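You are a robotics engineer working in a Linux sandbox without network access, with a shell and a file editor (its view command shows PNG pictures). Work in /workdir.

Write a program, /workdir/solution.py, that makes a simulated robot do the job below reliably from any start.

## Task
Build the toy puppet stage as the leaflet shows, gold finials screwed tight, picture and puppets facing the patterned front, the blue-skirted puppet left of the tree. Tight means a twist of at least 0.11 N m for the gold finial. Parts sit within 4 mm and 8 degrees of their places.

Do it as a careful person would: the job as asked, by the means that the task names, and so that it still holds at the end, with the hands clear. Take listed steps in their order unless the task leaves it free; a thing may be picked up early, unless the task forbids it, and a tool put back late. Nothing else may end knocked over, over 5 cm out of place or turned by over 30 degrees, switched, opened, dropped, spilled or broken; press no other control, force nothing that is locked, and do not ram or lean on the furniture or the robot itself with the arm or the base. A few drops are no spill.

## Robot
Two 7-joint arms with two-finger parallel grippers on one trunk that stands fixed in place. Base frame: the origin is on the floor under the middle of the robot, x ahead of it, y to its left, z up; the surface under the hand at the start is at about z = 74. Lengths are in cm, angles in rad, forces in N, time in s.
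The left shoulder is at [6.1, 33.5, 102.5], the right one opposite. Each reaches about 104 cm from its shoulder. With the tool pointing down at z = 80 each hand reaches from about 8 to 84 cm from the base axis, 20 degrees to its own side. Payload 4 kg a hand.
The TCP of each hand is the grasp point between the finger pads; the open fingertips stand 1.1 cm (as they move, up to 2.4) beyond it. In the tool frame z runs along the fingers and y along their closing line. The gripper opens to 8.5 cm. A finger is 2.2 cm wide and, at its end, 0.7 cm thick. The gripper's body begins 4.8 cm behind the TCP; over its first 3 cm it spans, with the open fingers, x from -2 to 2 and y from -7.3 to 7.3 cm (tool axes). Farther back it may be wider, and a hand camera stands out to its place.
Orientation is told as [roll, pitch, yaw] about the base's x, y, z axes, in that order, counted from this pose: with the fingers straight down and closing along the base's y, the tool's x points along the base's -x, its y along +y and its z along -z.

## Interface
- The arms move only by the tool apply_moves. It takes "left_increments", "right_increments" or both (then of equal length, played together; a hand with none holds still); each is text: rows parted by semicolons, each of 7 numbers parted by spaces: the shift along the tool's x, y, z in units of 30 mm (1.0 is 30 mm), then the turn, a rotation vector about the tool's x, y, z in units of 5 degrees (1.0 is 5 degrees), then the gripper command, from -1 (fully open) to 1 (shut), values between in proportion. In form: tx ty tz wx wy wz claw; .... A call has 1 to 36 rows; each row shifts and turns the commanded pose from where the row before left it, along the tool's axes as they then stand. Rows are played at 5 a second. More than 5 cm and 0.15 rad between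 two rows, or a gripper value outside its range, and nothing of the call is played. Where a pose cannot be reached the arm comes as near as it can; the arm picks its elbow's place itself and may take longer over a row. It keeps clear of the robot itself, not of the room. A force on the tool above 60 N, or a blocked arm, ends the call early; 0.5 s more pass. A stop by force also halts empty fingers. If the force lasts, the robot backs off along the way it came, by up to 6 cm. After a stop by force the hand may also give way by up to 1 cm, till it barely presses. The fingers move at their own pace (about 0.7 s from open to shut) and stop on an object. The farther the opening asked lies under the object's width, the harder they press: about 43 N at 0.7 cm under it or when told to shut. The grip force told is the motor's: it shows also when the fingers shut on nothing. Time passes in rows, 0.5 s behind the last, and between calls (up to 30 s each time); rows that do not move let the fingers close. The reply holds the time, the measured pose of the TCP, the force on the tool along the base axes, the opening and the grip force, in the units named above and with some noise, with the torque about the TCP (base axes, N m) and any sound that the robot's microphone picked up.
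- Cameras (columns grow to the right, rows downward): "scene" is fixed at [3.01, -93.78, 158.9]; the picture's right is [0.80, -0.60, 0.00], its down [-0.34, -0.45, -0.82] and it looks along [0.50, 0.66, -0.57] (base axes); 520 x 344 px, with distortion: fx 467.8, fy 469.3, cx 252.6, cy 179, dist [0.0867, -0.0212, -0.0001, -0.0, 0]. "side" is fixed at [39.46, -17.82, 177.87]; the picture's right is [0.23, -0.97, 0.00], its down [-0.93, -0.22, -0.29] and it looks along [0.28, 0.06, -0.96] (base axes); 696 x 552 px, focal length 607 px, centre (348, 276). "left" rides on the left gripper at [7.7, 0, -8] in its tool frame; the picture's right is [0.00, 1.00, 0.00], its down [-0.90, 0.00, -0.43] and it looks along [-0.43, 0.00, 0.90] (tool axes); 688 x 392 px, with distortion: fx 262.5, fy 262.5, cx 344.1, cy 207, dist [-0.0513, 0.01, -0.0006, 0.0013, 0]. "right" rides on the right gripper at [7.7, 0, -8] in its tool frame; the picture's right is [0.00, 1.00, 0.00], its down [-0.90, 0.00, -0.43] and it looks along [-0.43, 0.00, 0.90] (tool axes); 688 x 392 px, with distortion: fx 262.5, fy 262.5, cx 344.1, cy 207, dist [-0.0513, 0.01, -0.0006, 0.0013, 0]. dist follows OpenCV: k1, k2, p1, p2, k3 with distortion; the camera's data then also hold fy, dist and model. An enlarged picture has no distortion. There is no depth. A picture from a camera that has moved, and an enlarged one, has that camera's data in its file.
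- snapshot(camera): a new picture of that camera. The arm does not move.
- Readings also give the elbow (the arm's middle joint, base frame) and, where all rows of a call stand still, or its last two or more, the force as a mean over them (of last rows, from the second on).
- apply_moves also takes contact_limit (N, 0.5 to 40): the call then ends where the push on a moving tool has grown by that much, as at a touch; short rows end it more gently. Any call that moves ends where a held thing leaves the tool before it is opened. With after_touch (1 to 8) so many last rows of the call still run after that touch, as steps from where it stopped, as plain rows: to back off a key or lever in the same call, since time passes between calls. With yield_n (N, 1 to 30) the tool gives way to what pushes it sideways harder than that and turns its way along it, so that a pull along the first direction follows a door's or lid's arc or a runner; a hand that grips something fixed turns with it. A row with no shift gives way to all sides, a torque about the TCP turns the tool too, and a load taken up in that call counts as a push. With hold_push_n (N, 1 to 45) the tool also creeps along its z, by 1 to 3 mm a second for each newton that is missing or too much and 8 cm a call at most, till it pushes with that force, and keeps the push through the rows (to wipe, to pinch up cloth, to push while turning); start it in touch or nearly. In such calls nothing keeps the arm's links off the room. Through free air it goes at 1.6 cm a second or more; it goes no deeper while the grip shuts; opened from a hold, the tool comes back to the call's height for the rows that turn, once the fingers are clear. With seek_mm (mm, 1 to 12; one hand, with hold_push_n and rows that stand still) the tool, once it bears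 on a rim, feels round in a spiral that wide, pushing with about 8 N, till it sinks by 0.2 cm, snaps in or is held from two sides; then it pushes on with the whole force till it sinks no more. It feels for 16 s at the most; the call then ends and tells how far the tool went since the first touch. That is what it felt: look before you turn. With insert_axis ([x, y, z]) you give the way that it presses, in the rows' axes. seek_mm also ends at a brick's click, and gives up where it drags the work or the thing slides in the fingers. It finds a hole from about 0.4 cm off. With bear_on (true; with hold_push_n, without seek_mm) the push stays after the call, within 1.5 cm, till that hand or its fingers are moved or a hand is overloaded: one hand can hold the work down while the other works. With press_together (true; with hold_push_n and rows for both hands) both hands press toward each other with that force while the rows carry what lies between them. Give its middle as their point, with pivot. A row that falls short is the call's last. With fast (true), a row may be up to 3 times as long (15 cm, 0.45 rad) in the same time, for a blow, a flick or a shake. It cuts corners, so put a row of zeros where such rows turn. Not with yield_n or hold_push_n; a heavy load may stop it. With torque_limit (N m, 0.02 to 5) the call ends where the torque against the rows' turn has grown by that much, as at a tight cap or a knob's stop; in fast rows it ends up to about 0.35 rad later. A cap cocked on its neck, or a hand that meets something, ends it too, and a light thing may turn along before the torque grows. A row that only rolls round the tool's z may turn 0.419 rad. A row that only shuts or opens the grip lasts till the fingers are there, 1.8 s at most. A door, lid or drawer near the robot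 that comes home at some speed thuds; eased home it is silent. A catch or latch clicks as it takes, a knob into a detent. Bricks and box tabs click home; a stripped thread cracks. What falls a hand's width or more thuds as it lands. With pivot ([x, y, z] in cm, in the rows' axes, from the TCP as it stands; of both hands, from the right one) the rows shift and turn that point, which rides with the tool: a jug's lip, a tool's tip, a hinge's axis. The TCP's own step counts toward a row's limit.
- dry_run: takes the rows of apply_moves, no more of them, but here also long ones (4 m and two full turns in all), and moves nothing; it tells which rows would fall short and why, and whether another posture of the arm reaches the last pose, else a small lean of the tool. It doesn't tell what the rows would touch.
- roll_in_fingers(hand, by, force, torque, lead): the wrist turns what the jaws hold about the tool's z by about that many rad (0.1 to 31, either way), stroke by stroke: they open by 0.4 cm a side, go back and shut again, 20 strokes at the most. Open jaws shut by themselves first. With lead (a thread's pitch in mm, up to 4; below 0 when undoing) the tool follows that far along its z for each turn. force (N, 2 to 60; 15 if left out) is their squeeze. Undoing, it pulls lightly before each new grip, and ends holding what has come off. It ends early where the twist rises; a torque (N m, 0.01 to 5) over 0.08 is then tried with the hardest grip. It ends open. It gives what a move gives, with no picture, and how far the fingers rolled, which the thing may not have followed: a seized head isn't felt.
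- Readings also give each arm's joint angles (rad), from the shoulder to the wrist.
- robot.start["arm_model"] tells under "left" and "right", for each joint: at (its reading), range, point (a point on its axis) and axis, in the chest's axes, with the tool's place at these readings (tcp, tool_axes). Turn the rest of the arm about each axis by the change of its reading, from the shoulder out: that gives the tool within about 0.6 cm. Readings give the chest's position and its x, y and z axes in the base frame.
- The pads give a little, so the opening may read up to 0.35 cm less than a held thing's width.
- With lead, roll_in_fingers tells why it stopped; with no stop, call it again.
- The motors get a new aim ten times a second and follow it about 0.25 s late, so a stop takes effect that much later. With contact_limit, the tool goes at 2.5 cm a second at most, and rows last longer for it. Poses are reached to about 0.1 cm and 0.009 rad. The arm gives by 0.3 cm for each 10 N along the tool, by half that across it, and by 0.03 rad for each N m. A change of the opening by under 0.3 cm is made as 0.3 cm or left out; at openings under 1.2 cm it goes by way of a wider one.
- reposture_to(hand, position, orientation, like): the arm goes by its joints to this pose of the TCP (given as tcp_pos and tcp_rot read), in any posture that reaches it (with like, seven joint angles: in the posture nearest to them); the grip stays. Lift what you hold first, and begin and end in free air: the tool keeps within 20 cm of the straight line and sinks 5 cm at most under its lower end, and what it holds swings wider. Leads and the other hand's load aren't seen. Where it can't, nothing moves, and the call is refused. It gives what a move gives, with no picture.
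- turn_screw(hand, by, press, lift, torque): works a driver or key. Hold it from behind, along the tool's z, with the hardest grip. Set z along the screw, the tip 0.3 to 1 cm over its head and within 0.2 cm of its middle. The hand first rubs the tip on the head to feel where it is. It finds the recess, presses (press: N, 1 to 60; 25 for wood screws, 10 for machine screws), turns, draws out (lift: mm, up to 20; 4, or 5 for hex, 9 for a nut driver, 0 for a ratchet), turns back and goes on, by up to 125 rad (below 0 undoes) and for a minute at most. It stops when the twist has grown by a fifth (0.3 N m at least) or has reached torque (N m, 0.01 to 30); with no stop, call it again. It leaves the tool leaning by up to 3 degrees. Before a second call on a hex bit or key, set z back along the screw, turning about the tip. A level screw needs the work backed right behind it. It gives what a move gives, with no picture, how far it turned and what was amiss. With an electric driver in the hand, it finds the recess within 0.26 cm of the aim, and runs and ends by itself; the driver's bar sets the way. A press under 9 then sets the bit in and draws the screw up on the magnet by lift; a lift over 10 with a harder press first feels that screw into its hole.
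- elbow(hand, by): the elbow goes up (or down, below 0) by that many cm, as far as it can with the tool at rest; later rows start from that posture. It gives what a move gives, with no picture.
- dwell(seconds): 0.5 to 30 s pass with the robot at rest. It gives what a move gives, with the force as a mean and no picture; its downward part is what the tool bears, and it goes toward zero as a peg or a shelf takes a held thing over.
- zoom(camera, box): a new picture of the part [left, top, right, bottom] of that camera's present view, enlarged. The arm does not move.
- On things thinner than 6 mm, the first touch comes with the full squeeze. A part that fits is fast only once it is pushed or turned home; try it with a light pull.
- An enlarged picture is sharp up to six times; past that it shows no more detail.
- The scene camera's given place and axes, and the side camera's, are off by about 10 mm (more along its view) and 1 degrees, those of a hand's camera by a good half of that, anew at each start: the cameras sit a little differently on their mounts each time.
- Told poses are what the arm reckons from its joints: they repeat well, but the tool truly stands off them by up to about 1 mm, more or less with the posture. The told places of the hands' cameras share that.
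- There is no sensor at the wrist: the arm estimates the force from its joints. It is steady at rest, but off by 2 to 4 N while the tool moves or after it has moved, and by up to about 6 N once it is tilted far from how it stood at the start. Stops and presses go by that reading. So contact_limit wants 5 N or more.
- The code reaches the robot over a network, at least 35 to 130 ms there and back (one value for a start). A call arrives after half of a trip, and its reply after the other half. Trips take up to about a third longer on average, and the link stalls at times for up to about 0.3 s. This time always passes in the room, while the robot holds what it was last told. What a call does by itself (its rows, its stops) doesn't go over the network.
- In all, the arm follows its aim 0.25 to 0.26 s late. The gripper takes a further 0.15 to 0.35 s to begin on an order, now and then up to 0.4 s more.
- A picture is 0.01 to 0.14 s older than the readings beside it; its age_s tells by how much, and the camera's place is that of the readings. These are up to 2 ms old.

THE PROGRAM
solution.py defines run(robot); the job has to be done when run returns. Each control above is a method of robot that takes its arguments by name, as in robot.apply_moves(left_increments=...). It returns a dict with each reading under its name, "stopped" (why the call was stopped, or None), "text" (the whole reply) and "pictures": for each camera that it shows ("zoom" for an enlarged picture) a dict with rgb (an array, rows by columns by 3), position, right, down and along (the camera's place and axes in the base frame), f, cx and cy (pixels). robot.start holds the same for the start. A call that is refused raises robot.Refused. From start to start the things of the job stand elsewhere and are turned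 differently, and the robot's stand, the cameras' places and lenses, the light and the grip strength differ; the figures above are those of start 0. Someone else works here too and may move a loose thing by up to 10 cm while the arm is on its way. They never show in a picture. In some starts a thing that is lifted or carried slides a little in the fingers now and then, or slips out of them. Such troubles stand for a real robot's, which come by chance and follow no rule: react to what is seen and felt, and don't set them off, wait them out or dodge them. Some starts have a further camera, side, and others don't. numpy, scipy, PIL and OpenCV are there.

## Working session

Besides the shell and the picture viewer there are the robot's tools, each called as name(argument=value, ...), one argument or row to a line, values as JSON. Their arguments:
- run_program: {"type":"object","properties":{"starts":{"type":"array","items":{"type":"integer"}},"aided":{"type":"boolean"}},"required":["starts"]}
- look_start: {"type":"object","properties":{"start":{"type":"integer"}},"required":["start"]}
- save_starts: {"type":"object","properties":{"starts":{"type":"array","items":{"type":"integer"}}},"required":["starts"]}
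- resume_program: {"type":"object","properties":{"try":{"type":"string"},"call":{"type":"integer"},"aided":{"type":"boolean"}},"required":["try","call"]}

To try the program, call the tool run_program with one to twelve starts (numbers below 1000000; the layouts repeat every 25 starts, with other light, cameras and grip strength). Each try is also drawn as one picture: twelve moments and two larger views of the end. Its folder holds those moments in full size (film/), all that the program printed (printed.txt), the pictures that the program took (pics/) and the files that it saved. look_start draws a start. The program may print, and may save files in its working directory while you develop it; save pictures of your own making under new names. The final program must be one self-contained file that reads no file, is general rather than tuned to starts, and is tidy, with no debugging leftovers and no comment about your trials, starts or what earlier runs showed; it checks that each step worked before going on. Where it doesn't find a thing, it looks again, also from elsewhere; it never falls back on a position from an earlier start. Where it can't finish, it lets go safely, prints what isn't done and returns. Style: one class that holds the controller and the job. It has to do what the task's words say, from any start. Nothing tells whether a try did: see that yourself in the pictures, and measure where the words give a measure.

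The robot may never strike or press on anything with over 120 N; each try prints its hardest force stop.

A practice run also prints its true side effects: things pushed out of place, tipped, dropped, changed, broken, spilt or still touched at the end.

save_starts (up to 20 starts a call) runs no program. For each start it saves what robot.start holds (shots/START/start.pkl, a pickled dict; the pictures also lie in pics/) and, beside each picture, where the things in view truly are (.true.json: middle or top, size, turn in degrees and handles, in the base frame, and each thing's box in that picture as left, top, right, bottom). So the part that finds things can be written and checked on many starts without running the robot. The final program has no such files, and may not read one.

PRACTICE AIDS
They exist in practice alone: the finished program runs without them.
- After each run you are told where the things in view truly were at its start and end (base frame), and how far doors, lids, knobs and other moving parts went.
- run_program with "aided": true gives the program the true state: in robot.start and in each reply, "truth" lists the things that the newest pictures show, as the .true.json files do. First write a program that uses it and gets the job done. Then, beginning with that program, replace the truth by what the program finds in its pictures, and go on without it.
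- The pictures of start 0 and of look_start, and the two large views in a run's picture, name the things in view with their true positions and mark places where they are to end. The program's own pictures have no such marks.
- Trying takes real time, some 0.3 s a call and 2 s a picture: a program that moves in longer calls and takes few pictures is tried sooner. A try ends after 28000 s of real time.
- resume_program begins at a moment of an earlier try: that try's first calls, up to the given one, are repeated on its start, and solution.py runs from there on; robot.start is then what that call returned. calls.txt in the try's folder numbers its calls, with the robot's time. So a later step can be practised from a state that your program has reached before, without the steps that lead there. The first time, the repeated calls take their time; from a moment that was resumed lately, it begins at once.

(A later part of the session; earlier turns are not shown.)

```bash
cd /workdir/work; sed -n 481,945p src/f_job.py
```

```text
        """The pose in which a part's tips just meet their mouths."""
        mouths, tips = self.mouths(part), part.use.tips
        yaw = heading(self.parts["floor"].pose @ part.seat) + spin
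        if len(tips) == 2:
            yaw = np.arctan2(*(mouths[0] - mouths[1])[:2] * (-1, 1))
        return pose(mouths.mean(0), turn(yaw * Z)) @ pose(-tips.mean(0))

    def hover(self, part, spin):
        return shifted(self.entry(part, spin), self.parts["floor"].pose[:3, :3] @ part.use.hover)

    def lift_of(self, part):
        """How far a part has to rise to come clear of the others."""
        rises = np.arange(1.5, 20, 0.5)
        skin = np.insert(place(part.pose, part.form.skin), 3, 0, axis=1)
        gaps = clearance(skin + rises[:, None, None] * (0, 0, 1, 0), self.known(part))
        return rises[np.argmax(gaps > 0.9)] * Z

    def approach(self, hand, tool, grip):
        """The poses before a grip: where the hand looks first, and just short of the part."""
        arm = self.arms[hand]
        *farther, near = (within_reach(arm, tool @ pose(-(grip.depth + more) * Z))
                          for more in (6, 3, 1))
        return next((far for far in farther if len(postures(arm, far))), near), near

    def stance_cost(self, hand, part, grip, frames, gap):
        """What it costs to grip a part that stands at the first of some poses and to take it
        through the others; infinite where the arm cannot, or the open hand has no room."""
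        arm, tools = self.arms[hand], np.array(frames) @ grip.pose
        far, near = self.approach(hand, tools[0], grip)
        joints = [easiest(arm, tool) for tool in (near, tools[0], tools[-1])]
        if any(posture is None for posture in joints):
            return np.inf
        opened, shut = hand_balls(grip.width + 2 * gap), hand_balls(grip.width)
        others = self.known(part) + self.room
        path = carried(opened, [far, *line(far, near, 3), *line(near, tools[0], 1)])
        if clearance(path, [Record(form=part.form, pose=frames[0])]).min() < 0.3:
            return np.inf
        room = min(clearance(path, others).min(), clearance(carried(shut, tools), others).min())
        if room < 0.15:
            return np.inf
        return strain(arm, np.array(joints)).max() + 3 * max(1 - room, 0)

    def choose_grip(self, part):
        """The hand and grip that suit both where a part lies and where it goes."""
        use, lift, options = part.use, self.lift_of(part), []
        spins = np.arange(use.twins) * 2 * np.pi / use.twins
        picks = [part.pose @ pose(rotation=turn(spin * Z)) for spin in spins]
        picks = [(3.0 * (use.twins == 2 and frame[0, 0] < 0), [frame, shifted(frame, lift)])
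                 for frame in picks]
        if part.kind == "backdrop" and part.base:
            leaning = part.pose @ pose(rotation=turn(-0.05 * Y))
            picks.append((6.0, [leaning, shifted(leaning, lift)]))
        places = []
        for spin in spins if use.twins > 2 else [0]:
            entry = self.entry(part, spin)
            places.append((0.0, [shifted(entry, (use.short - use.depth) * Z),
                                 shifted(entry, 0.8 * Z), self.hover(part, spin)]))

        def reachable(hand, grip, stances):
            arm, found = self.arms[hand], []
            for k, (cost, frames) in enumerate(stances):
                spans = norm(wrist_of(arm, np.array(frames) @ grip.pose), axis=1)
                if 27 < spans.min() and spans.max() < arm.reach:
                    found.append((cost + 0.8 * max(spans.max() - arm.reach + 3, 0), k))
            return sorted(found)

        def cheapest(hand, grip, stances, ranked, gap):
            best = (np.inf, 0)
            for cost, k in ranked:
                if cost < best[0] - 0.3:
                    best = min(best, (cost + self.stance_cost(hand, part, grip, stances[k][1], gap),
                                      k))
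            return best

        for hand, grip in itertools.product(HANDS, use.grips):
            ranks = reachable(hand, grip, picks), reachable(hand, grip, places)
            if all(ranks):
                options.append((grip.cost + ranks[0][0][0] + ranks[1][0][0], hand, grip, ranks))
        best = Record(cost=np.inf)
        for least, hand, grip, ranks in sorted(options, key=lambda option: option[0]):
            if least > best.cost - 0.3:
                break
            place_cost, k = cheapest(hand, grip, places, ranks[1], RELEASE_GAP)
            if place_cost < best.cost:
                pick_cost, j = cheapest(hand, grip, picks, ranks[0], APPROACH_GAP)
                cost = grip.cost + pick_cost + place_cost
                if cost < best.cost:
                    best = Record(cost=cost, hand=hand, grip=grip, spin=spins[k],
                                  stance=inv(part.pose) @ picks[j][1][0])
        if best.cost == np.inf:
            raise RuntimeError(f"no grip suits the {part.name}")
        return best

    def spot(self, hand, part):
        """Measures a part before the hand that is about to take it."""
        base, before = self.parts[part.base or part.name], part.pose
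        middle, corners = place(before, part.form.middle), self.corners(part)
        views = [self.photo(hand, np.vstack([corners + 3 * side for side in (X, -X, Y, -Y)]))]
        if part.base:
            views.append(self.photo(hand, self.corners(base)))
            freedoms = [(self.group(base), base.pose, SLIDING), ([part], before, STANDING)]
        else:
            part.pose = self.guesses(part, [before], views, 3)[0].pose
            freedoms = [([part], pose(middle), SLIDING)]
        fit(freedoms, views, self.known(), (1.0, 0.4, 0.15))
        if part.use.twins > 2:
            part.pose = facing_as(part.pose, before)
        if borne_out(self.group(base)) < 0.35 or borne_out([part]) < 0.25:
            self.forget(base)
            raise RuntimeError(f"the {part.name} is not where it was")
        if norm(place(part.pose, part.form.middle) - middle) > 1.5:
            raise RuntimeError(f"the {part.name} was moved")

    def reach_for(self, hand, part, grip, stance, then=()):
        """Brings the open fingers round a part, looking twice on the way."""
        def goal():
            return part.pose @ stance @ grip.pose

        self.jaws[hand] = grip.width + 2 * APPROACH_GAP
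        far, near = self.approach(hand, goal(), grip)
        self.travel(hand, [(0, far)], [*line(far, near), *line(near, goal()), *then])
        self.spot(hand, part)
        self.slide(hand, self.approach(hand, goal(), grip)[1], 1.2)
        self.spot(hand, part)
        self.slide(hand, self.approach(hand, goal(), grip)[1])
        if not self.feel(hand, goal(), 0.5):
            raise RuntimeError(f"the fingers met something on the way to the {part.name}")
        self.settle(hand, goal(), goal()[:3, 3], 0.06)
        if np.dot(apart(self.tool(hand), goal()), (1, 5)) > 0.7:
            raise RuntimeError(f"the {hand} hand falls short of the {part.name}")
        return goal()

    def pick(self, part):
        """Takes a part and lifts it clear. Gives the hand that holds it."""
        plan = self.choose_grip(part)
        hand, grip, lift = plan.hand, plan.grip, self.lift_of(part)
        goal = self.reach_for(hand, part, grip, plan.stance)
        offset = inv(self.tool(hand)) @ goal
        self.set_jaws(hand, 0)
        if abs(self.state[hand + "_opening"] - grip.width) > 0.4:
            self.set_jaws(hand, grip.width + 2 * APPROACH_GAP)
            raise RuntimeError(f"the fingers did not close on the {part.name}")
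        if part.base:
            del self.parts[part.base].packings[0][part.name]
        part.in_hand = nudge(np.r_[offset[:3, 3] * (1, 0, 1), turn_of(offset) * Y]) @ inv(grip.pose)
        part.haunts = [part.pose, self.parts["floor"].pose @ part.seat]
        self.held[hand], part.grip, part.spin, part.base = part, grip, plan.spin, None
        self.slide(hand, within_reach(self.arms[hand], shifted(self.tool(hand), lift)))
        return hand

    # ------------------------------------------------------------------------------ placing

    def junctions(self, part):
        """For each tip, two rings of six marks round it and one round its mouth."""
        ring = lathe([(0.7, 0)], count=6)
        return [np.vstack([tip + ring + 0.3 * Z, tip + ring + 1.6 * Z, mouth + ring])
                for tip, mouth in zip(place(part.pose, part.use.tips), self.mouths(part))]

    def junction_photos(self, hand, part):
        eye, views = self.camera(hand)[:3, 3], []
        balls = np.vstack([self.robot_balls(side) for side in HANDS])
        lens = Record(pose=self.camera(hand), cover=np.full((392, 688), np.inf),
                      **vars(self.lenses[hand]))
        for k, marks in enumerate(self.junctions(part)):
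            if (norm(eye - marks[0]) < 62 and pixels(lens, marks)[2].all()
                    and self.visible(eye, marks, balls) > 0.3):
                views.append(self.photo(hand, np.vstack([marks, marks[-6:] - 1.5 * Z])))
                views[-1].junction, views[-1].sight = k, unit(eye - marks.mean(0))
        return views

    def sightings(self, hand, part, tip):
        """Pictures of a whole part, and close ones of where it goes in.

        If a tip is given, the other hand moves until that tip was seen from two sides.
        """
        observer, corners = OTHER[hand], self.corners(part)
        corners = np.vstack([corners + 1.5 * Z, corners - 3 * Z])
        wholes, details = [self.photo(hand, corners)], self.junction_photos(hand, part)
        for moves_left in (0,) if tip is None else (3, 2, 1, 0):
            more = self.junction_photos(observer, part)
            if more or tip is None:
                wholes.append(self.photo(observer, corners))
            details += more
            sights = [view.sight for view in details if view.junction == tip]
            if (not moves_left or len(wholes) > 1 and doubt(sights) < CROSSED
                    or not self.watch(observer, self.junctions(part)[tip], sights, len(wholes) == 1)):
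                break
        return wholes, details

    def stage_freedoms(self, part, afresh):
        """How the stage may have shifted, and within it the parts that take another."""
        floor = self.parts["floor"]
        group = [item for item in (self.tidy(floor) if afresh else self.group(floor))
                 if item is not part]
        freedoms = [(group, floor.pose, np.multiply(RESTING, 3 if afresh else 1))]
        for support in group:
            if support.name in part.supports and support is not floor:
                riders = [item for item in group
                          if len(part.supports) == 1 and support.name in item.supports]
                freedoms.append(([support, *riders], support.pose, SWAYING))
        return freedoms

    def follow_slide(self, hand, part, views):
        """Finds a held part anew if it has slid or swung between the pads."""
        tool, parts = self.tool(hand), self.known()
        pad, closing = tool @ pose(Z), tool[:3, 1]
        best = trial(part, part.pose, (pad, PINCHED), views, parts, (0.6, 0.3))
        for swing, shift in ((0.3, 2.4), (1.0, 3.6)):
            frames = [about(pad[:3, 3], angle * closing) @ part.pose for angle in spaced(swing, 0.1)]
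            shifts = grid(spaced(shift, 0.3), [0], spaced(shift, 0.3)) @ tool[:3, :3].T
            slid = trial(part, match(part.form, views, frames, shifts, closing)[1], (pad, PINCHED),
                         views, parts, (0.6, 0.3))
            if slid.score > best.score + 0.15:
                best, part.pose = slid, slid.pose
            if best.fit > 0.45:
                return

    def measure(self, hand, part, tip=None):
        """Measures a held part against what it goes into; afresh and closely at a given tip."""
        wholes, details = self.sightings(hand, part, tip)
        tool, afresh = self.tool(hand), tip is not None
        if afresh:
            askew = turn_of(inv(tool) @ part.pose @ part.grip.pose)
            part.pose = about(place(part.pose, part.form.middle),
                              -tool[:3, :3] @ (askew * (1, 0, 1))) @ part.pose
        self.follow_slide(hand, part, wholes)
        freedoms = self.stage_freedoms(part, afresh)
        fit([([part], tool @ pose(Z), np.multiply(PINCHED, 1 if afresh else 0.3)), *freedoms],
            wholes + details, self.known(), (0.6, 0.3, 0.12) if afresh else (0.3, 0.12))
        part.in_hand = inv(tool) @ part.pose
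        if part.fit < 0.25:
            raise RuntimeError(f"the {part.name} could not be made out in the fingers")
        if borne_out(freedoms[0][0]) < 0.3:
            raise RuntimeError("the stage is not where it was")

    def sunk(self, part):
        """How far each tip stands under its mouth; far below zero if it is beside it."""
        offsets = self.mouths(part) - place(part.pose, part.use.tips)
        return np.where(norm(offsets[:, :2], axis=1) < 0.5, offsets[:, 2], -np.inf)

    def poise(self, hand, part, k, offset):
        """Holds one tip of a part just over its mouth. Of two tips, the first leads."""
        tips, goal = part.use.tips, self.entry(part, part.spin)
        if len(tips) == 2:
            goal = goal @ pose(rotation=turn(-LEAD / np.ptp(tips[:, 1]) * X))
        point = self.mouths(part)[k] + offset
        goal = shifted(goal, point - place(goal, tips[k])) @ inv(part.in_hand)
        rise = (point - place(part.pose, tips[k]))[2]
        if rise > 0.15:
            self.slide(hand, within_reach(self.arms[hand], shifted(self.tool(hand), rise * Z)), 0.3)
        if apart(self.tool(hand), goal)[0] > 1.5:
            hover = self.parts["floor"].pose[:3, :3] @ part.use.hover
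            self.slide(hand, shifted(goal, hover - offset), 0.5)
            self.feel(hand, goal)
        return goal, point

    def enter(self, hand, part):
        """Brings each tip of a held part into its mouth, one after the other."""
        for k in range(len(part.use.tips)):
            for offset in TRIAL_OFFSETS:
                if self.sunk(part)[k] > 0.25:
                    break
                self.slide(hand, self.poise(hand, part, k, 0.4 * Z)[0], 0.3)
                self.measure(hand, part, k)
                offset = self.parts["floor"].pose[:3, :3] @ offset
                self.settle(hand, *self.poise(hand, part, k, 0.3 * Z + offset))
                self.feel(hand, shifted(self.tool(hand), -0.8 * Z), 0.12)
                self.measure(hand, part)
            if self.sunk(part)[k] < 0.25:
                raise RuntimeError(f"the {part.name} would not go in")

    def lower(self, hand, part):
        """Levels a part that has entered and lowers it home."""
        home = part.use.depth - part.use.short
        for _ in range(3):
            entry = self.entry(part, part.spin)
            sunk = entry[2, 3] - part.pose[2, 3]
            for depth in np.r_[np.arange(sunk + 0.3, home - 1, 4.0), max(home - 0.4, sunk)]:
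                self.feel(hand, shifted(entry, -depth * Z) @ inv(part.in_hand), 0.35)
            self.feel(hand, shifted(self.tool(hand), -0.6 * Z), 0.12)
            self.measure(hand, part)
            if self.sunk(part).min() > home - 0.25:
                return
        raise RuntimeError(f"the {part.name} would not go home")

    def release(self, hand, grip):
        self.held[hand] = None
        self.set_jaws(hand, grip.width + 2 * RELEASE_GAP)
        far, near = self.approach(hand, self.tool(hand), grip)
        self.play(hand, line(self.tool(hand), near, 0.8) + line(near, far))

    def check(self, hand, part, short=0.0):
        """Makes sure that a part which has been let go sits in its place, or `short` above it."""
        floor = self.parts["floor"]
        for tip in (None, 0):
            wholes, details = self.sightings(hand, part, tip)
            freedoms = self.stage_freedoms(part, tip is not None)
            fit([([part], part.pose, LOOSE), *freedoms], wholes + details, self.known())
            seat = floor.pose @ part.seat
            if part.use.twins > 2:
                part.pose = facing_as(part.pose, seat)
            if (part.fit > 0.25 and apart(part.pose, seat)[1] < 0.12
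                    and self.sunk(part).min() > part.use.depth - short - 0.25):
                part.base, floor.packings[0][part.name] = "floor", shifted(part.seat, short * Z)
                return
        raise RuntimeError(f"the {part.name} does not sit in its place")

    # ----------------------------------------------------------------------------- screwing

    def choose_stroke(self, part, frame):
        """The hand, grip and longest run of stances in which a finial can be turned clockwise."""
        others, options = self.known(part) + self.room, []
        for count in (31, 21, 16, 11, 6):
            for hand, grip, first in itertools.product(HANDS, part.use.grips, np.arange(12) * 0.26):
                stances = np.array([pose(angle * PITCH / (2 * np.pi) * Z, turn((first + angle) * Z))
                                    for angle in -STROKE_STEP * np.arange(count)])
                arm, tools = self.arms[hand], frame @ stances @ grip.pose
                if norm(wrist_of(arm, tools), axis=1).max() > arm.reach - 1:
                    continue
                joints = easiest(arm, tools[count // 2])
                trails = [] if joints is None else [
                    follow(arm, joints, half) for half in (tools[count // 2::-1], tools[count // 2:])]
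                if trails and all(trail is not None for trail in trails):
                    options.append((strain(arm, np.vstack(trails)).max() + grip.cost / 2,
                                    hand, grip, stances))
            for cost, hand, grip, stances in sorted(options, key=lambda option: option[0]):
                balls = carried(hand_balls(grip.width + 2 * APPROACH_GAP), frame @ stances @ grip.pose)
                if cost < 4 and clearance(balls, others).min() > 0.15:
                    return hand, grip, stances
            options.clear()
        raise RuntimeError(f"neither hand can turn the {part.name}")

    def stroke(self, hand, part, squeeze, tools):
        """Grips a finial, turns it through some poses, lets go and turns back."""
        width = part.use.grips[0].width
        self.settle(hand, tools[0], part.pose[:3, 3], 0.07)
        self.set_jaws(hand, width - squeeze)
        if self.state[hand + "_opening"] < width - 0.25:
            raise RuntimeError(f"the {part.name} is not between the fingers")
        self.play(hand, tools[1:])
        self.set_jaws(hand, width + 1.0)
        self.play(hand, tools[apart(np.array(tools), self.tool(hand))[1].argmin()::-1])

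    def flutes(self, hand, part):
        """Measures a finial between the open fingers. Gives the ripple of its flutes."""
        view = self.photo(hand, self.corners(part))
        fit([([part], part.pose, CENTRING)], [view], self.known())
        if part.fit < 0.3:
            raise RuntimeError(f"the {part.name} is not between the fingers")
        return fluting(view, part)

    def screw(self, part):
        """Turns a finial down its thread in a light grip, in short strokes toward the end, until its
        flutes no longer follow the fingers. A little turn in a firm grip then adds to that twist."""
        floor, period = self.parts["floor"], 2 * np.pi / FLUTES
        hand, grip, stances = self.choose_stroke(part, upright(floor.pose @ part.seat))
        part.pose = facing_as(part.pose, floor.pose @ part.seat)
        self.reach_for(hand, part, grip, stances[0], part.pose @ stances @ grip.pose)
        part.pose = upright(part.pose)
        ripple = self.flutes(hand, part)
        for _ in range(int(1.3 * THREAD / (SHORT_STROKE * STROKE_STEP))):
            steps = int(np.clip((THREAD - part.turned) / STROKE_STEP, SHORT_STROKE, len(stances) - 1))
            angle = steps * STROKE_STEP
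            self.stroke(hand, part, LIGHT, list(part.pose @ stances[:steps + 1] @ grip.pose))
            part.turned += angle
            part.pose = shifted(part.pose, -angle * PITCH / (2 * np.pi) * Z * (part.turned < THREAD))
            floor.packings[0][part.name] = shifted(
                part.seat, max(1 - part.turned / THREAD, 0) * part.use.short * Z)
            before, ripple = ripple, self.flutes(hand, part)
            lag = (angle - np.angle(np.vdot(before, ripple)) / FLUTES + 0.1) % period - 0.1
            part.turned -= lag
            if lag > 0.2 and part.turned > THREAD:
                self.stroke(hand, part, FIRM, list(part.pose @ stances[:2] @ grip.pose))
                self.release(hand, grip)
                return self.check(hand, part)
            if lag > 0.2:
                part.turned = THREAD + 0.1
        raise RuntimeError(f"the {part.name} does not get tight")

    # ------------------------------------------------------------------------------ the job

    def install(self, part):
        self.need(self.parts["floor"], part)
        if part.base != "floor":
            hand = self.holding(part) or self.pick(part)
            self.travel(hand, [(0, self.hover(part, part.spin) @ inv(part.in_hand))])
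            self.measure(hand, part, 0)
            self.enter(hand, part)
            self.lower(hand, part)
            self.release(hand, part.grip)
            self.check(hand, part, part.use.short)
            part.turned = 0.0
        if part.kind == "finial":
            self.screw(part)
        part.done = True

    def inspect(self):
        """Looks at the finished stage once more, and closely at any part that seems amiss."""
        floor = self.parts["floor"]
        self.need(floor)
        views = self.overlook()
        self.tidy(floor)
        self.confirm(floor, views)
        self.need(floor)
        for part in self.group(floor):
            if part is not floor and borne_out([part]) < 0.35:
                part.done = False
                self.check("left", part)
                part.done = True

    def retreat(self, hand):
        """Draws a hand back from its work: an empty one along its fingers, a full one upward."""
        arm, part, tool = self.arms[hand], self.held[hand], self.tool(hand)
        if part:
            self.slide(hand, within_reach(arm, shifted(tool, self.lift_of(part))))
            self.park(hand)
        elif self.jaws[hand] < WIDEST:
            self.set_jaws(hand, max(self.jaws[hand], self.state[hand + "_opening"] + RELEASE_GAP))
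            self.feel(hand, within_reach(arm, tool @ pose(-8 * Z)))

    def recover(self):
        """Clears the hands, looks over the table and searches for whatever has moved."""
        for hand in HANDS:
            self.retreat(hand)
        views = self.overlook()
        for part in self.known():
            if not part.base and part.pose is not None and not self.holding(part):
                self.confirm(part, views)
        self.find(sorted(self.missing(), key=lambda part: -part.form.radius))

    def persist(self, step, *arguments):
        """Tries a step until it works. Tells whether it did."""
        for attempt in range(ATTEMPTS):
            try:
                if attempt:
                    self.recover()
                step(*arguments)
                return True
            except (RuntimeError, self.robot.Refused) as trouble:
                print(trouble)
        return False

    def withdraw(self, hand):
        """Puts back what a hand still holds, and takes the hand away."""
        part = self.held[hand]
        self.retreat(hand)
        if part:
            goal = part.haunts[0] @ inv(part.in_hand)
            self.travel(hand, [(0, shifted(goal, 3.5 * Z))])
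            self.feel(hand, shifted(goal, -0.5 * Z), 0.2)
            self.release(hand, part.grip)
        self.park(hand)

    def build(self):
        parts = [self.parts[name] for name, *_ in STEPS]
        if self.persist(self.survey) and all(self.persist(self.install, part) for part in parts):
            self.persist(self.inspect)
        for hand in sorted(HANDS, key=lambda hand: self.held[hand] is not None):
            self.persist(self.withdraw, hand)
        undone = [part.name for part in parts if not part.done]
        print("Not done: " + ", ".join(undone) if undone else "The stage is built.")


def run(robot):
    StageBuilder(robot).build()
```

```bash
cd /workdir/work; cat devrun.py; cat mock.py; cat off.py; cat ov.py; cat summ.py
```

```text
"""development wrapper: logs, overlays, truth comparison, checkpoints"""
import os
os.environ['OMP_NUM_THREADS']=os.environ['OPENBLAS_NUM_THREADS']='1'
import sys,time,pickle,traceback,functools
import stage
from off import *
cv2.setNumThreads(1)
LOG=open('log.txt','w'); B=None; OVERLAY=True; _fit=stage.fit
def rel(T):
    f=B.parts['floor'].pose; T=T if f is None else inv(f)@T
    return '%s %s'%(T[:3,3].round(2),np.degrees(turn_of(T)).round(1))
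def vs_truth(p):
    if not B.truth or p.pose is None: return ''
    c=place(p.pose,p.form.middle); best=None
    for t in B.truth:
        if KIND.get(t['name'],[0])[0]==p.kind:
            d=c-np.array(t['centre'])
            if best is None or norm(d)<norm(best[0]): best=d,t
    if not best: return ' (no truth)'
    d,t=best; return ' err %s yaw %.0f tilt %.0f/%s'%(d.round(2),(np.degrees(heading(p.pose))-t['yaw']-90+90)%180-90,np.degrees(np.arccos(min(1,p.pose[2,2]))),t['tilt'])
def fit(freedoms,views,parts,*a,**k):
    if traceback.extract_stack()[-2].name=='trial': return _fit(freedoms,views,parts,*a,**k)
    before={p.name:p.pose.copy() for g,_,_ in freedoms for p in g}; who=traceback.extract_stack()[-2].name; heads=[]
    rec=dict(who=who,views=[v.n for v in views],freedoms=[([p.name for p in g],f.copy(),np.array(sp)) for g,f,sp in freedoms],poses={p.name:p.pose.copy() for p in parts},kinds={p.name:p.kind for p in parts},args=a[:1],truth=B.truth,tools={h:B.tool(h) for h in HANDS})
    r=_fit(freedoms,views,parts,*a,**k)
    rec['after']={p.name:p.pose.copy() for p in parts}; pickle.dump(rec,open('views/f%03d_%s.pkl'%(B.n,who),'wb'))
    for g,_,_ in freedoms:
        p=g[0] if len(g)==1 else next((q for q in g if q.base is None),g[0])
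        if p not in heads: heads.append(p)
    for p in heads:
        m=p.form.middle; B.say('fit/%s %s: fit %.2f seen %.0f moved %s %s%s'%(who,p.name,p.fit,p.seen,(place(p.pose,m)-place(before[p.name],m)).round(2),np.degrees(turn_of(p.pose@inv(before[p.name]))).round(1),vs_truth(p)))
    if OVERLAY:
        ims=[]
        for v in views:
            v.rgb=np.uint8(np.clip(v.image*B.grey[v.hand],0,255)); ims.append(draw(v,[p for p in parts if in_view(p,v)],parts)); del v.rgb
        H=max(i.shape[0] for i in ims); W=max(i.shape[1] for i in ims); ims=[np.pad(i,((0,H-i.shape[0]),(0,W-i.shape[1]),(0,0))) for i in ims]; cols=2 if len(ims)<5 else 3
        while len(ims)%cols and len(ims)>1: ims.append(ims[0]*0)
        cv2.imwrite('o%03d_%s_%s.jpg'%(B.n,who,heads[0].name.replace(' ','_')),np.vstack([np.hstack(ims[i:i+cols]) for i in range(0,len(ims),cols)]),[1,85])
    return r
stage.fit=fit
_trial=stage.trial
def trial(part,frame,*a):
    g=_trial(part,frame,*a); who=traceback.extract_stack()[-2].name
    if who not in('guesses','orient'):
        m=part.form.middle; B.say('trial/%s %s %.2f fit %.2f at %s %s'%(who,part.name,g.score,g.fit,(place(g.pose,m)-place(part.pose,m)).round(2),np.degrees(turn_of(g.pose@inv(part.pose))).round(0)))
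    return g
stage.trial=trial
class Stop(BaseException): pass
class Dev(StageBuilder):
    n=0; truth=None; depth=0; STOP=None; VERB=True
    def say(s,*a): print('%3d %6.1f %s'%(s.n,s.state['time'],' '*s.depth),*a,flush=True,file=LOG)
    def call(s,control,**k):
        s.n+=1
        try: return super().call(control,**k)
        finally:
            r=s.state
            if r.get('truth'): s.truth=r['truth']['things'] if isinstance(r['truth'],dict) else r['truth']
            if r.get('truth') and control=='zoom':
                kinds=[p.kind for p in s.held.values() if p]; vars(s).setdefault('places',{}); first=s.n<50
                for t in s.truth:
                    old=s.places.setdefault(t['name'],[])
                    if KIND.get(t['name'],[0])[0] not in kinds and all(norm(np.subtract(t['centre'],c))>.45 for c in old):
                        old.append(t['centre'])
                        if not first: s.say('TRUTH',t['name'],t['centre'],t['yaw'],t['tilt'])
            extra=[l for l in r['text'].split('\n') if l and not l.startswith(('left','right','chest','time','truth','picture')) and 'picture' not in l]
            if control!='zoom' and (r['stopped'] or extra): s.say('  >',control,(r['stopped'] or '').split(';')[0].replace('the force on the tool changed by as much as was asked','touch'),extra if not r['stopped'] else [e for e in extra if r['stopped'] not in e],*[(h,r[h+'_ft_force']) for h in HANDS if h+'_increments' in k])
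    def photo(s,hand,*a):
        v=super().photo(hand,*a); v.n=s.n; os.makedirs('views',exist_ok=True)
        pickle.dump(dict(hand=hand,pose=v.pose,f=v.f,cx=v.cx,cy=v.cy,cover=np.float16(v.cover[2::5,2::5]),grey=s.grey[hand],jpg=cv2.imencode('.jpg',np.uint8(np.clip(v.image*s.grey[hand]+.5,0,255)),[1,97,7,0x111111])[1]),open('views/%03d.pkl'%s.n,'wb')); return v
    def trouble(s,e): s.say('TROUBLE',e,'<'.join(f.name for f in traceback.extract_tb(e.__traceback__)[::-1] if f.name!='g')); print(s.n,e)
    def save(s,tag):
        d={k:v for k,v in vars(s).items() if k!='robot'}; d['state']={k:v for k,v in s.state.items() if k!='pictures'}
        pickle.dump(d,open('c%03d_%s.pkl'%(s.n,tag.replace(' ','_')),'wb'))
def traced(name,after=None,save=False):
    f=getattr(StageBuilder,name,None)
    if f is None: return
    def g(s,*a,**k):
        tag=' '.join(x if isinstance(x,str) else x.name for x in a if isinstance(x,str) or hasattr(x,'name'))
        if save:
            s.save(name+'_'+tag)
            if s.STOP==name+' '+tag: raise Stop()
        if not after: s.say(name,tag)
        s.depth+=1
        try: r=f(s,*a,**k)
        finally: s.depth-=1
        if after: s.say(name,tag,after(s,r,*a))
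        return r
    setattr(Dev,name,g)
def tips(s,r,hand,part,*a):
    F=s.parts['floor'].pose[:3,:3]; return 'tips-mouths %s part %s force %s'%(((place(part.pose,part.use.tips)-s.mouths(part))@F).round(2).tolist(),rel(part.pose),s.state[hand+'_ft_force'])
for n in('install','screw','recover','finish'): traced(n,save=True)
for n in('enter','lower','release','park','unwind','find','pick','rescue'): traced(n)
traced('measure',tips)
traced('choose_grip',lambda s,r,p,*a:'%s cost %.1f at %s z %s x %s'%(r.hand,r.cost,r.grip.pose[:3,3].round(1),r.grip.pose[:3,2].round(2),r.grip.pose[:3,0].round(1)))
traced('set_jaws',lambda s,r,h,o:'%.2f -> %.2f %s'%(o,s.state[h+'_opening'],s.state[h+'_ft_force']))
traced('watch',lambda s,r,h,spots,*a:(lambda d:'az %.0f el %.0f d %.0f'%(np.degrees(np.arctan2(d[1],d[0])),np.degrees(np.arcsin(d[2]/norm(d))),norm(d)))(s.camera(h)[:3,3]-np.vstack(spots).mean(0)))
traced('stroke',lambda s,r,h,*a:'%.3f force %s torque %s'%(r,s.state[h+'_ft_force'],s.state[h+'_torque']))
traced('choose_stroke',lambda s,r,p,*a:'%s n %d z %s'%(r[0],len(r[2]),r[1].pose[:3,2].round(2)))
traced('guesses',lambda s,r,p,*a:' | '.join('%.2f %.2f (%.1f %.1f %.0f)'%(g.score,g.fit,*g.pose[:2,3],np.degrees(heading(g.pose))) for g in r))
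traced('check',lambda s,r,h,p,*a:'sunk %s'%s.sunk(p).round(2)+'off %s'%(lambda D:(D[:3,3].round(2),np.degrees(turn_of(D)).round(1)))(inv(s.parts['floor'].pose@p.seat)@p.pose).__repr__())
def start(robot,checkpoint=None,stop=None,cls=Dev):
    global B
    if checkpoint:
        import glob
        B=cls.__new__(cls); vars(B).update(pickle.load(open(glob.glob('/workdir/runs/'+checkpoint+'*')[0],'rb'))); B.robot=robot; B.state=robot.start; B.depth=0
        for p in B.parts.values(): p.form=SHAPES[p.kind]; p.use=HANDLING.get(p.kind)
    else: B=cls(robot)
    B.STOP=stop; return B
def guarded(f,*a):
    t=time.time()
    try: f(*a)
    except Stop: B.say('stop')
    except Exception as e: traceback.print_exc(file=LOG); print(B.n,repr(e))
    import resource
    B.say('end: cpu %.0f s, real %.0f s, mem %d MB'%(time.process_time(),time.time()-t,resource.getrusage(0).ru_maxrss/1024))
"""kinematic mock: checks planning on all layouts without pictures"""
import sys,time,copy,traceback
from off import *
import stage
class Fake:
    def __init__(s,n):
        s.start=pickle.load(open('/workdir/shots/%d/start.pkl'%n,'rb')); st=s.start
        chest=pose(st['chest position'],np.transpose(st['chest axes']))
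        s.arms={h:arm_of(st['arm_model'][h],chest) for h in HANDS}; s.q={h:np.array(st[h+'_joint angles']) for h in HANDS}
        s.cmd={h:forward(s.arms[h],s.q[h])[0] for h in HANDS}; s.open={h:8.5 for h in HANDS}; s.t=0; s.width={h:0 for h in HANDS}; s.calls=0; s.worst=0; s.elbows=0; s.reps=0; s.wide={h:Record(**{**vars(a),'low':a.low-.1,'high':a.high+.1}) for h,a in s.arms.items()}
    def reply(s,stopped=None):
        r=dict(stopped=stopped,time=s.t,text='')
        for h in HANDS:
            T=forward(s.arms[h],s.q[h])[0]; r[h+'_tcp_pos']=T[:3,3]; r[h+'_tcp_rot']=Rotation.from_matrix(T[:3,:3]@TOOL_DOWN).as_euler('xyz'); r[h+'_joint angles']=s.q[h].copy(); r[h+'_opening']=s.open[h]; r[h+'_torque']=r[h+'_ft_force']=np.zeros(3)
        return r
    def elbow(s,hand,by):
        a=s.arms[hand]; q=s.q[hand]; s.t+=2; s.elbows+=1
        z0=forward(a,q)[1][3,2]
        for _ in range(200):
            if forward(a,q)[1][3,2]>z0+by: break
            T,P,A=forward(a,q); J=np.c_[np.cross(A,T[:3,3]-P),30*A].T; n=np.linalg.svd(J)[2][-1]*.02
            up=[forward(a,q+k*n)[1][3,2]-P[3,2] for k in(1,-1)]
            if max(up)<.002: break
            t=follow(a,q+n*(1 if up[0]>up[1] else -1),[s.cmd[hand]])
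            if t is None or (np.minimum(t[-1]-a.low,a.high-t[-1])<.07).any(): break
            q=t[-1]
        s.q[hand]=q; return s.reply()
    def reposture_to(s,hand,position,orientation,like):
        s.t+=15; s.reps+=1; s.q[hand]=np.array(like); s.cmd[hand]=forward(s.arms[hand],s.q[hand])[0]; return s.reply()
    def apply_moves(s,**kw):
        s.calls+=1
        for h in HANDS:
            if h+'_increments' not in kw: continue
            rows=[np.array(r.split(),float) for r in kw[h+'_increments'].split(';')]; assert len(rows)<=36
            for r in rows:
                assert norm(r[:3])*3<=5 and np.radians(norm(r[3:6])*5)<=(.419 if norm(r[3:5])<1e-4 else .15),r
                goal=s.cmd[h]@pose(r[:3]*3,turn(np.radians(r[3:6]*5))); tr=follow(s.wide[h],s.q[h],line(s.cmd[h],goal,.6,.025)+[goal])
                if tr is None: print('   !! falls short',h,s.q[h]); return s.reply()
                s.q[h]=tr[-1]; s.cmd[h]=goal; s.t+=max(.2,norm(r[:3])*3/2.5 if 'contact_limit' in kw else 0); s.worst=max(s.worst,strain(s.arms[h],s.q[h]))
                w=max((1-r[6])/2*8.5,s.width[h]); 
                if abs(w-s.open[h])>.3 and len(rows)==1: s.t+=.8
                s.open[h]=w
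        s.t+=.65; return s.reply()
class Mock(StageBuilder):
    def __init__(s,n):
        super().__init__(Fake(n)); s.n=n; s.state=s.robot.reply(); s.bias={h:np.zeros(3) for h in HANDS}; s.pics=0; s.log=[]
        P=layout(n); by=lambda k:[p.pose for p in P if p.kind==k]; T={k:by(k)[0] for k in('floor','post holder','figure holder','gable','trunk')}
        T['right finial'],T['left finial']=by('finial'); rng=np.random.default_rng(n)
        T['leaflet']=T['floor']@pose((rng.uniform(14,17),rng.uniform(-3,3),-2.4),turn(rng.uniform(-.15,.15)*Z)); s.T=T
    def photo(s,hand,points=None): s.pics+=1; return Record(hand=hand,pose=s.camera(hand))
    def search(s,part,views):
        part.pose=s.T[part.name].copy(); part.fit=1
        if part.packings: part.packings=[dict(part.packings[0])]; s.tidy(part)
        return True
    def stroke(s,*a):
        super().stroke(*a); s.tw=getattr(s,'tw',0)+1; return .3*(s.tw%5 in(3,4))
    def choose_stroke(s,part,f):
        t=time.process_time(); r=super().choose_stroke(part,f); s.robot.width[r[0]]=2.5; s.log.append('      stroke %s n %d z %s %.1fs'%(r[0],len(r[2]),r[1].pose[:3,2].round(2),time.process_time()-t)); return r
    def spot(s,hand,part,*a): s.pics+=1
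    def choose_grip(s,part):
        t=time.process_time(); p=super().choose_grip(part); s.robot.width[p.hand]=p.grip.width
        T=s.entry(part,p.spin)@p.grip.pose; T=inv(s.parts['floor'].pose)@T
        s.log.append('%-13s %-5s cost %4.1f at %s z %s cam %s  %.1fs'%(part.name,p.hand,p.cost,p.grip.pose[:3,3].round(1),T[:3,2].round(2),T[:3,0].round(1),time.process_time()-t)); return p
    def watch(s,hand,spots,earlier=(),**k):
        t=time.process_time(); t0=s.robot.t; ok=super().watch(hand,spots,earlier,**k); d=s.camera(hand)[:3,3]-np.vstack(spots).mean(0)
        s.log.append('      watch %s az %4.0f el %2.0f d %2.0f seen %s own %d  %.1fs cpu %.1f'%(hand,np.degrees(np.arctan2(d[1],d[0])),np.degrees(np.arcsin(d[2]/norm(d))),norm(d),[round(s.visible(hand,s.camera(hand)[:3,3],m,s.robot_balls(OTHER[hand])),2).item() for m in spots],len(earlier),s.robot.t-t0,time.process_time()-t)+' %s doubt %.1f'%(ok,doubt([*earlier,unit(d)]))); return ok
    def check(s,hand,part,short):
        f=s.parts['floor']; f.packings[0][part.name]=shifted(part.seat,short*Z); s.tidy(f)
    def release(s,hand,*a):
        s.robot.width[hand]=0; super().release(hand,*a)
def nofit(freedoms,*a,**k):
    for g,_,_ in freedoms:
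        for p in g: p.fit=1; p.seen=20
stage.fit=nofit; stage.trial=lambda p,f,*a:Record(pose=f,score=1.5,fit=.7); stage.match=lambda form,views,frames,*a,**k:(0,frames[len(frames)//2]); stage.template=lambda *a,**k:0; stage.agreement=lambda *a:[1]
if __name__=='__main__':
    for n in eval(sys.argv[1]):
        t=time.process_time(); m=Mock(n); err=''
        try: m.build()
        except Exception as e: err=repr(e)+' '+'<'.join(f.name for f in traceback.extract_tb(e.__traceback__)[::-1])+(traceback.format_exc() if not isinstance(e,RuntimeError) else '')
        if len(sys.argv)>2: print('\n'.join(m.log))
        print(n,'sim %.0f s, calls %d pics %d cpu %.0f strain %.1f elbows %d reps %d'%(m.robot.t,m.robot.calls,m.pics,time.process_time()-t,m.robot.worst,m.robot.elbows,m.robot.reps),sum(p.done for p in m.parts.values()),err,m.log[-1] if err and m.log else '',flush=True)
"""offline helpers"""
import pickle,json,time,sys
from stage import *
np.set_printoptions(precision=3,suppress=True,linewidth=160)
KIND={'stage floor':('floor',1.2),'grooved stage post':('post',-8.05),'black trestle':('trestle',-1.25),'painted backdrop':('backdrop',-7.4),'carved gable':('gable',-2.7),'green banana trunk':('trunk',0),'blue-skirted little puppet':('blue puppet',-3.5),'red-faced little puppet':('red puppet',-3.5),'leaf-shaped tree':('tree',-3.8),'gold finial':('finial',-1.45),'figure holder':('figure holder',1.1),'post holder':('post holder',1.1)}
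def true_parts(things):
    out=[]
    for t in things:
        if t['name'] in KIND:
            k,dz=KIND[t['name']]; T=pose(np.array(t['centre'])+dz*Z,turn(np.radians(t['yaw']+90)*Z))
            if k=='post': T=T@pose((0,0,0),turn(np.pi*Z))
            if k in('finial','gable'): T[2,3]=t['foot_top_z'][0]
            if k in('post','trestle'): T[2,3]=t['foot_top_z'][0]+1.7
            out.append(Record(name=k,kind=k,form=SHAPES[k],pose=T,fit=0,tilt=t['tilt']))
    return out
def layout(s):
    import glob
    seen=[];
    for f in glob.glob('/workdir/shots/%d/pics/*.true.json'%(s%25)):
        for t in json.load(open(f))['things']:
            if not any(t['name']==u['name'] and t['centre']==u['centre'] for u in seen): seen.append(t)
    P=true_parts(seen); by=lambda k:[p for p in P if p.kind==k]
    if not by('post holder'):
        T=by('trestle')[0].pose.copy(); T[:3,3]=np.mean([p.pose[:3,3] for p in by('post')+by('trestle')],0); P.append(Record(name='post holder',kind='post holder',form=SHAPES['post holder'],pose=T,fit=0))
    if not by('figure holder'):
        T=by('backdrop')[0].pose@pose((-6,0,1.8)); P.append(Record(name='figure holder',kind='figure holder',form=SHAPES['figure holder'],pose=T,fit=0))
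    return sorted(P,key=lambda p:(list(SHAPES).index(p.kind),p.pose[1,3]))
def mkview(p,hand,grey=None,opening=(8.5,8.5),delta=None):
    rgb=p['rgb']
    if 'dist' in p: rgb=cv2.undistort(rgb,np.array([[p['f'],0,p['cx']],[0,p['f'],p['cy']],[0,0,1]]),np.array(p['dist']))
    R=Rotation.from_matrix(np.c_[p['right'],p['down'],p['along']]).as_matrix()
    v=Record(hand=hand,pose=pose(p['position'],R),f=p['f'],cx=p['cx'],cy=p['cy'],maps=None,rgb=rgb)
    if delta is not None: v.pose=v.pose@nudge(delta)
    balls=[]
    for h,w in zip(HANDS,opening):
        b=hand_balls(w); b[:,:3]=place(pose(*p['tcp'][h]),b[:,:3]); balls.append(b)
    v.cover=robot_cover(v,np.vstack(balls),rgb.shape[:2])
    if grey is None:
        r,c,s=pixels(v,grid(np.arange(52,80,1),np.arange(-50,35,1),[74])); px=rgb[r[s],c[s]].astype(float)
        sat=np.ptp(np.log(px+10),axis=1); grey=np.median(px[sat<np.median(sat)],0)
    v.grey=grey; v.image=(rgb/grey).astype(np.float32); return v
def draw(v,parts,allparts=None,scale=1,cover=False):
    im=cv2.resize(v.rgb[...,::-1],None,fx=scale,fy=scale,interpolation=cv2.INTER_CUBIC)
    if cover:
        m=cv2.resize(np.isfinite(v.cover).astype(np.uint8),None,fx=scale,fy=scale); cv2.drawContours(im,cv2.findContours(m,cv2.RETR_LIST,cv2.CHAIN_APPROX_NONE)[0],-1,(255,0,255),1)
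    for p in parts:
        l=outline(p,v,allparts or parts); c,r,_=project(v,l.points)
        for a,b in zip(c,r): cv2.circle(im,(int(((a+.5)*scale-.5)*16),int(((b+.5)*scale-.5)*16)),14,(255,255,0),-1,cv2.LINE_AA,4)
    return im[::-1,::-1].copy() if v.pose[2,1]>0 or (abs(v.pose[2,1])<.3 and v.pose[0,1]>0) else im
def sheet(ims,cols,out='m.png'):
    H=max(i.shape[0] for i in ims); W=max(i.shape[1] for i in ims); ims=[np.pad(i,((0,H-i.shape[0]),(0,W-i.shape[1]),(0,0))) for i in ims]
    while len(ims)%cols: ims.append(ims[0]*0)
    cv2.imwrite('/workdir/work/'+out,np.vstack([np.hstack(ims[i:i+cols]) for i in range(0,len(ims),cols)]))
L=lambda f:pickle.load(open('/workdir/runs/'+f+'.pkl','rb'))
import glob
def ckpt(name):
    return Record(**pickle.load(open(sorted(glob.glob('/workdir/runs/'+name+'*'))[0],'rb')))
def loadview(run,n):
    v=Record(**pickle.load(open('/workdir/runs/%s/views/%03d.pkl'%(run,n),'rb')),maps=None); v.rgb=cv2.imdecode(v.jpg,1)
    v.cover=cv2.resize(np.float32(v.cover),v.rgb.shape[1::-1],interpolation=cv2.INTER_NEAREST); v.image=np.float32(v.rgb/v.grey); return v
import os

def loadfit(run,n,after=False):
    r=Record(**pickle.load(open(sorted(glob.glob('/workdir/runs/%s/views/f%03d_*'%(run,n)))[0],'rb')))
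    r.P={k:Record(name=k,kind=r.kinds[k],form=SHAPES[r.kinds[k]],pose=(r.after if after else r.poses)[k].copy(),fit=0,seen=0) for k in r.poses}
    r.V=[loadview(run,k) for k in r.views]; r.F=[([r.P[k] for k in g],f,sp) for g,f,sp in r.freedoms]; r.parts=list(r.P.values()); return r
import cv2,glob,numpy as np,sys
run=sys.argv[1]; w=1376; ims=[cv2.imread(f) for k in sys.argv[2:] for f in sorted(glob.glob('/workdir/runs/%s/o%s*'%(run,k)))[-1:]]
ims=[cv2.resize(i,(w,int(i.shape[0]*w/i.shape[1])),interpolation=cv2.INTER_AREA) if i.shape[1]>w else i for i in ims]
rows=[]
for i in ims:
    if rows and rows[-1].shape[1]+i.shape[1]<=w and rows[-1].shape[0]==i.shape[0]: rows[-1]=np.hstack([rows[-1],i])
    else: rows.append(i)
cv2.imwrite('/workdir/work/m.png',np.vstack([np.pad(i,((0,0),(0,w-i.shape[1]),(0,0))) for i in rows]))
import json,pickle,glob,numpy as np
for s in range(25):
    st=pickle.load(open(f'shots/{s}/start.pkl','rb'))
    T={}
    for f in glob.glob(f'shots/{s}/pics/*.true.json'):
        for t in json.load(open(f))['things']:
            T[(t['name'],tuple(t['centre']))]=t
    print('== start',s,list(st['pictures']),st['left_tcp_pos'],st['right_tcp_pos'],st['chest position'])
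    for k in sorted(T):
        t=T[k]; print('   ',t['name'].ljust(28),t['centre'],t['size'],t['yaw'],t['tilt'],t['foot_top_z'],{a:b for a,b in t.items() if a not in('name','centre','size','yaw','tilt','foot_top_z','box')} or '')
```

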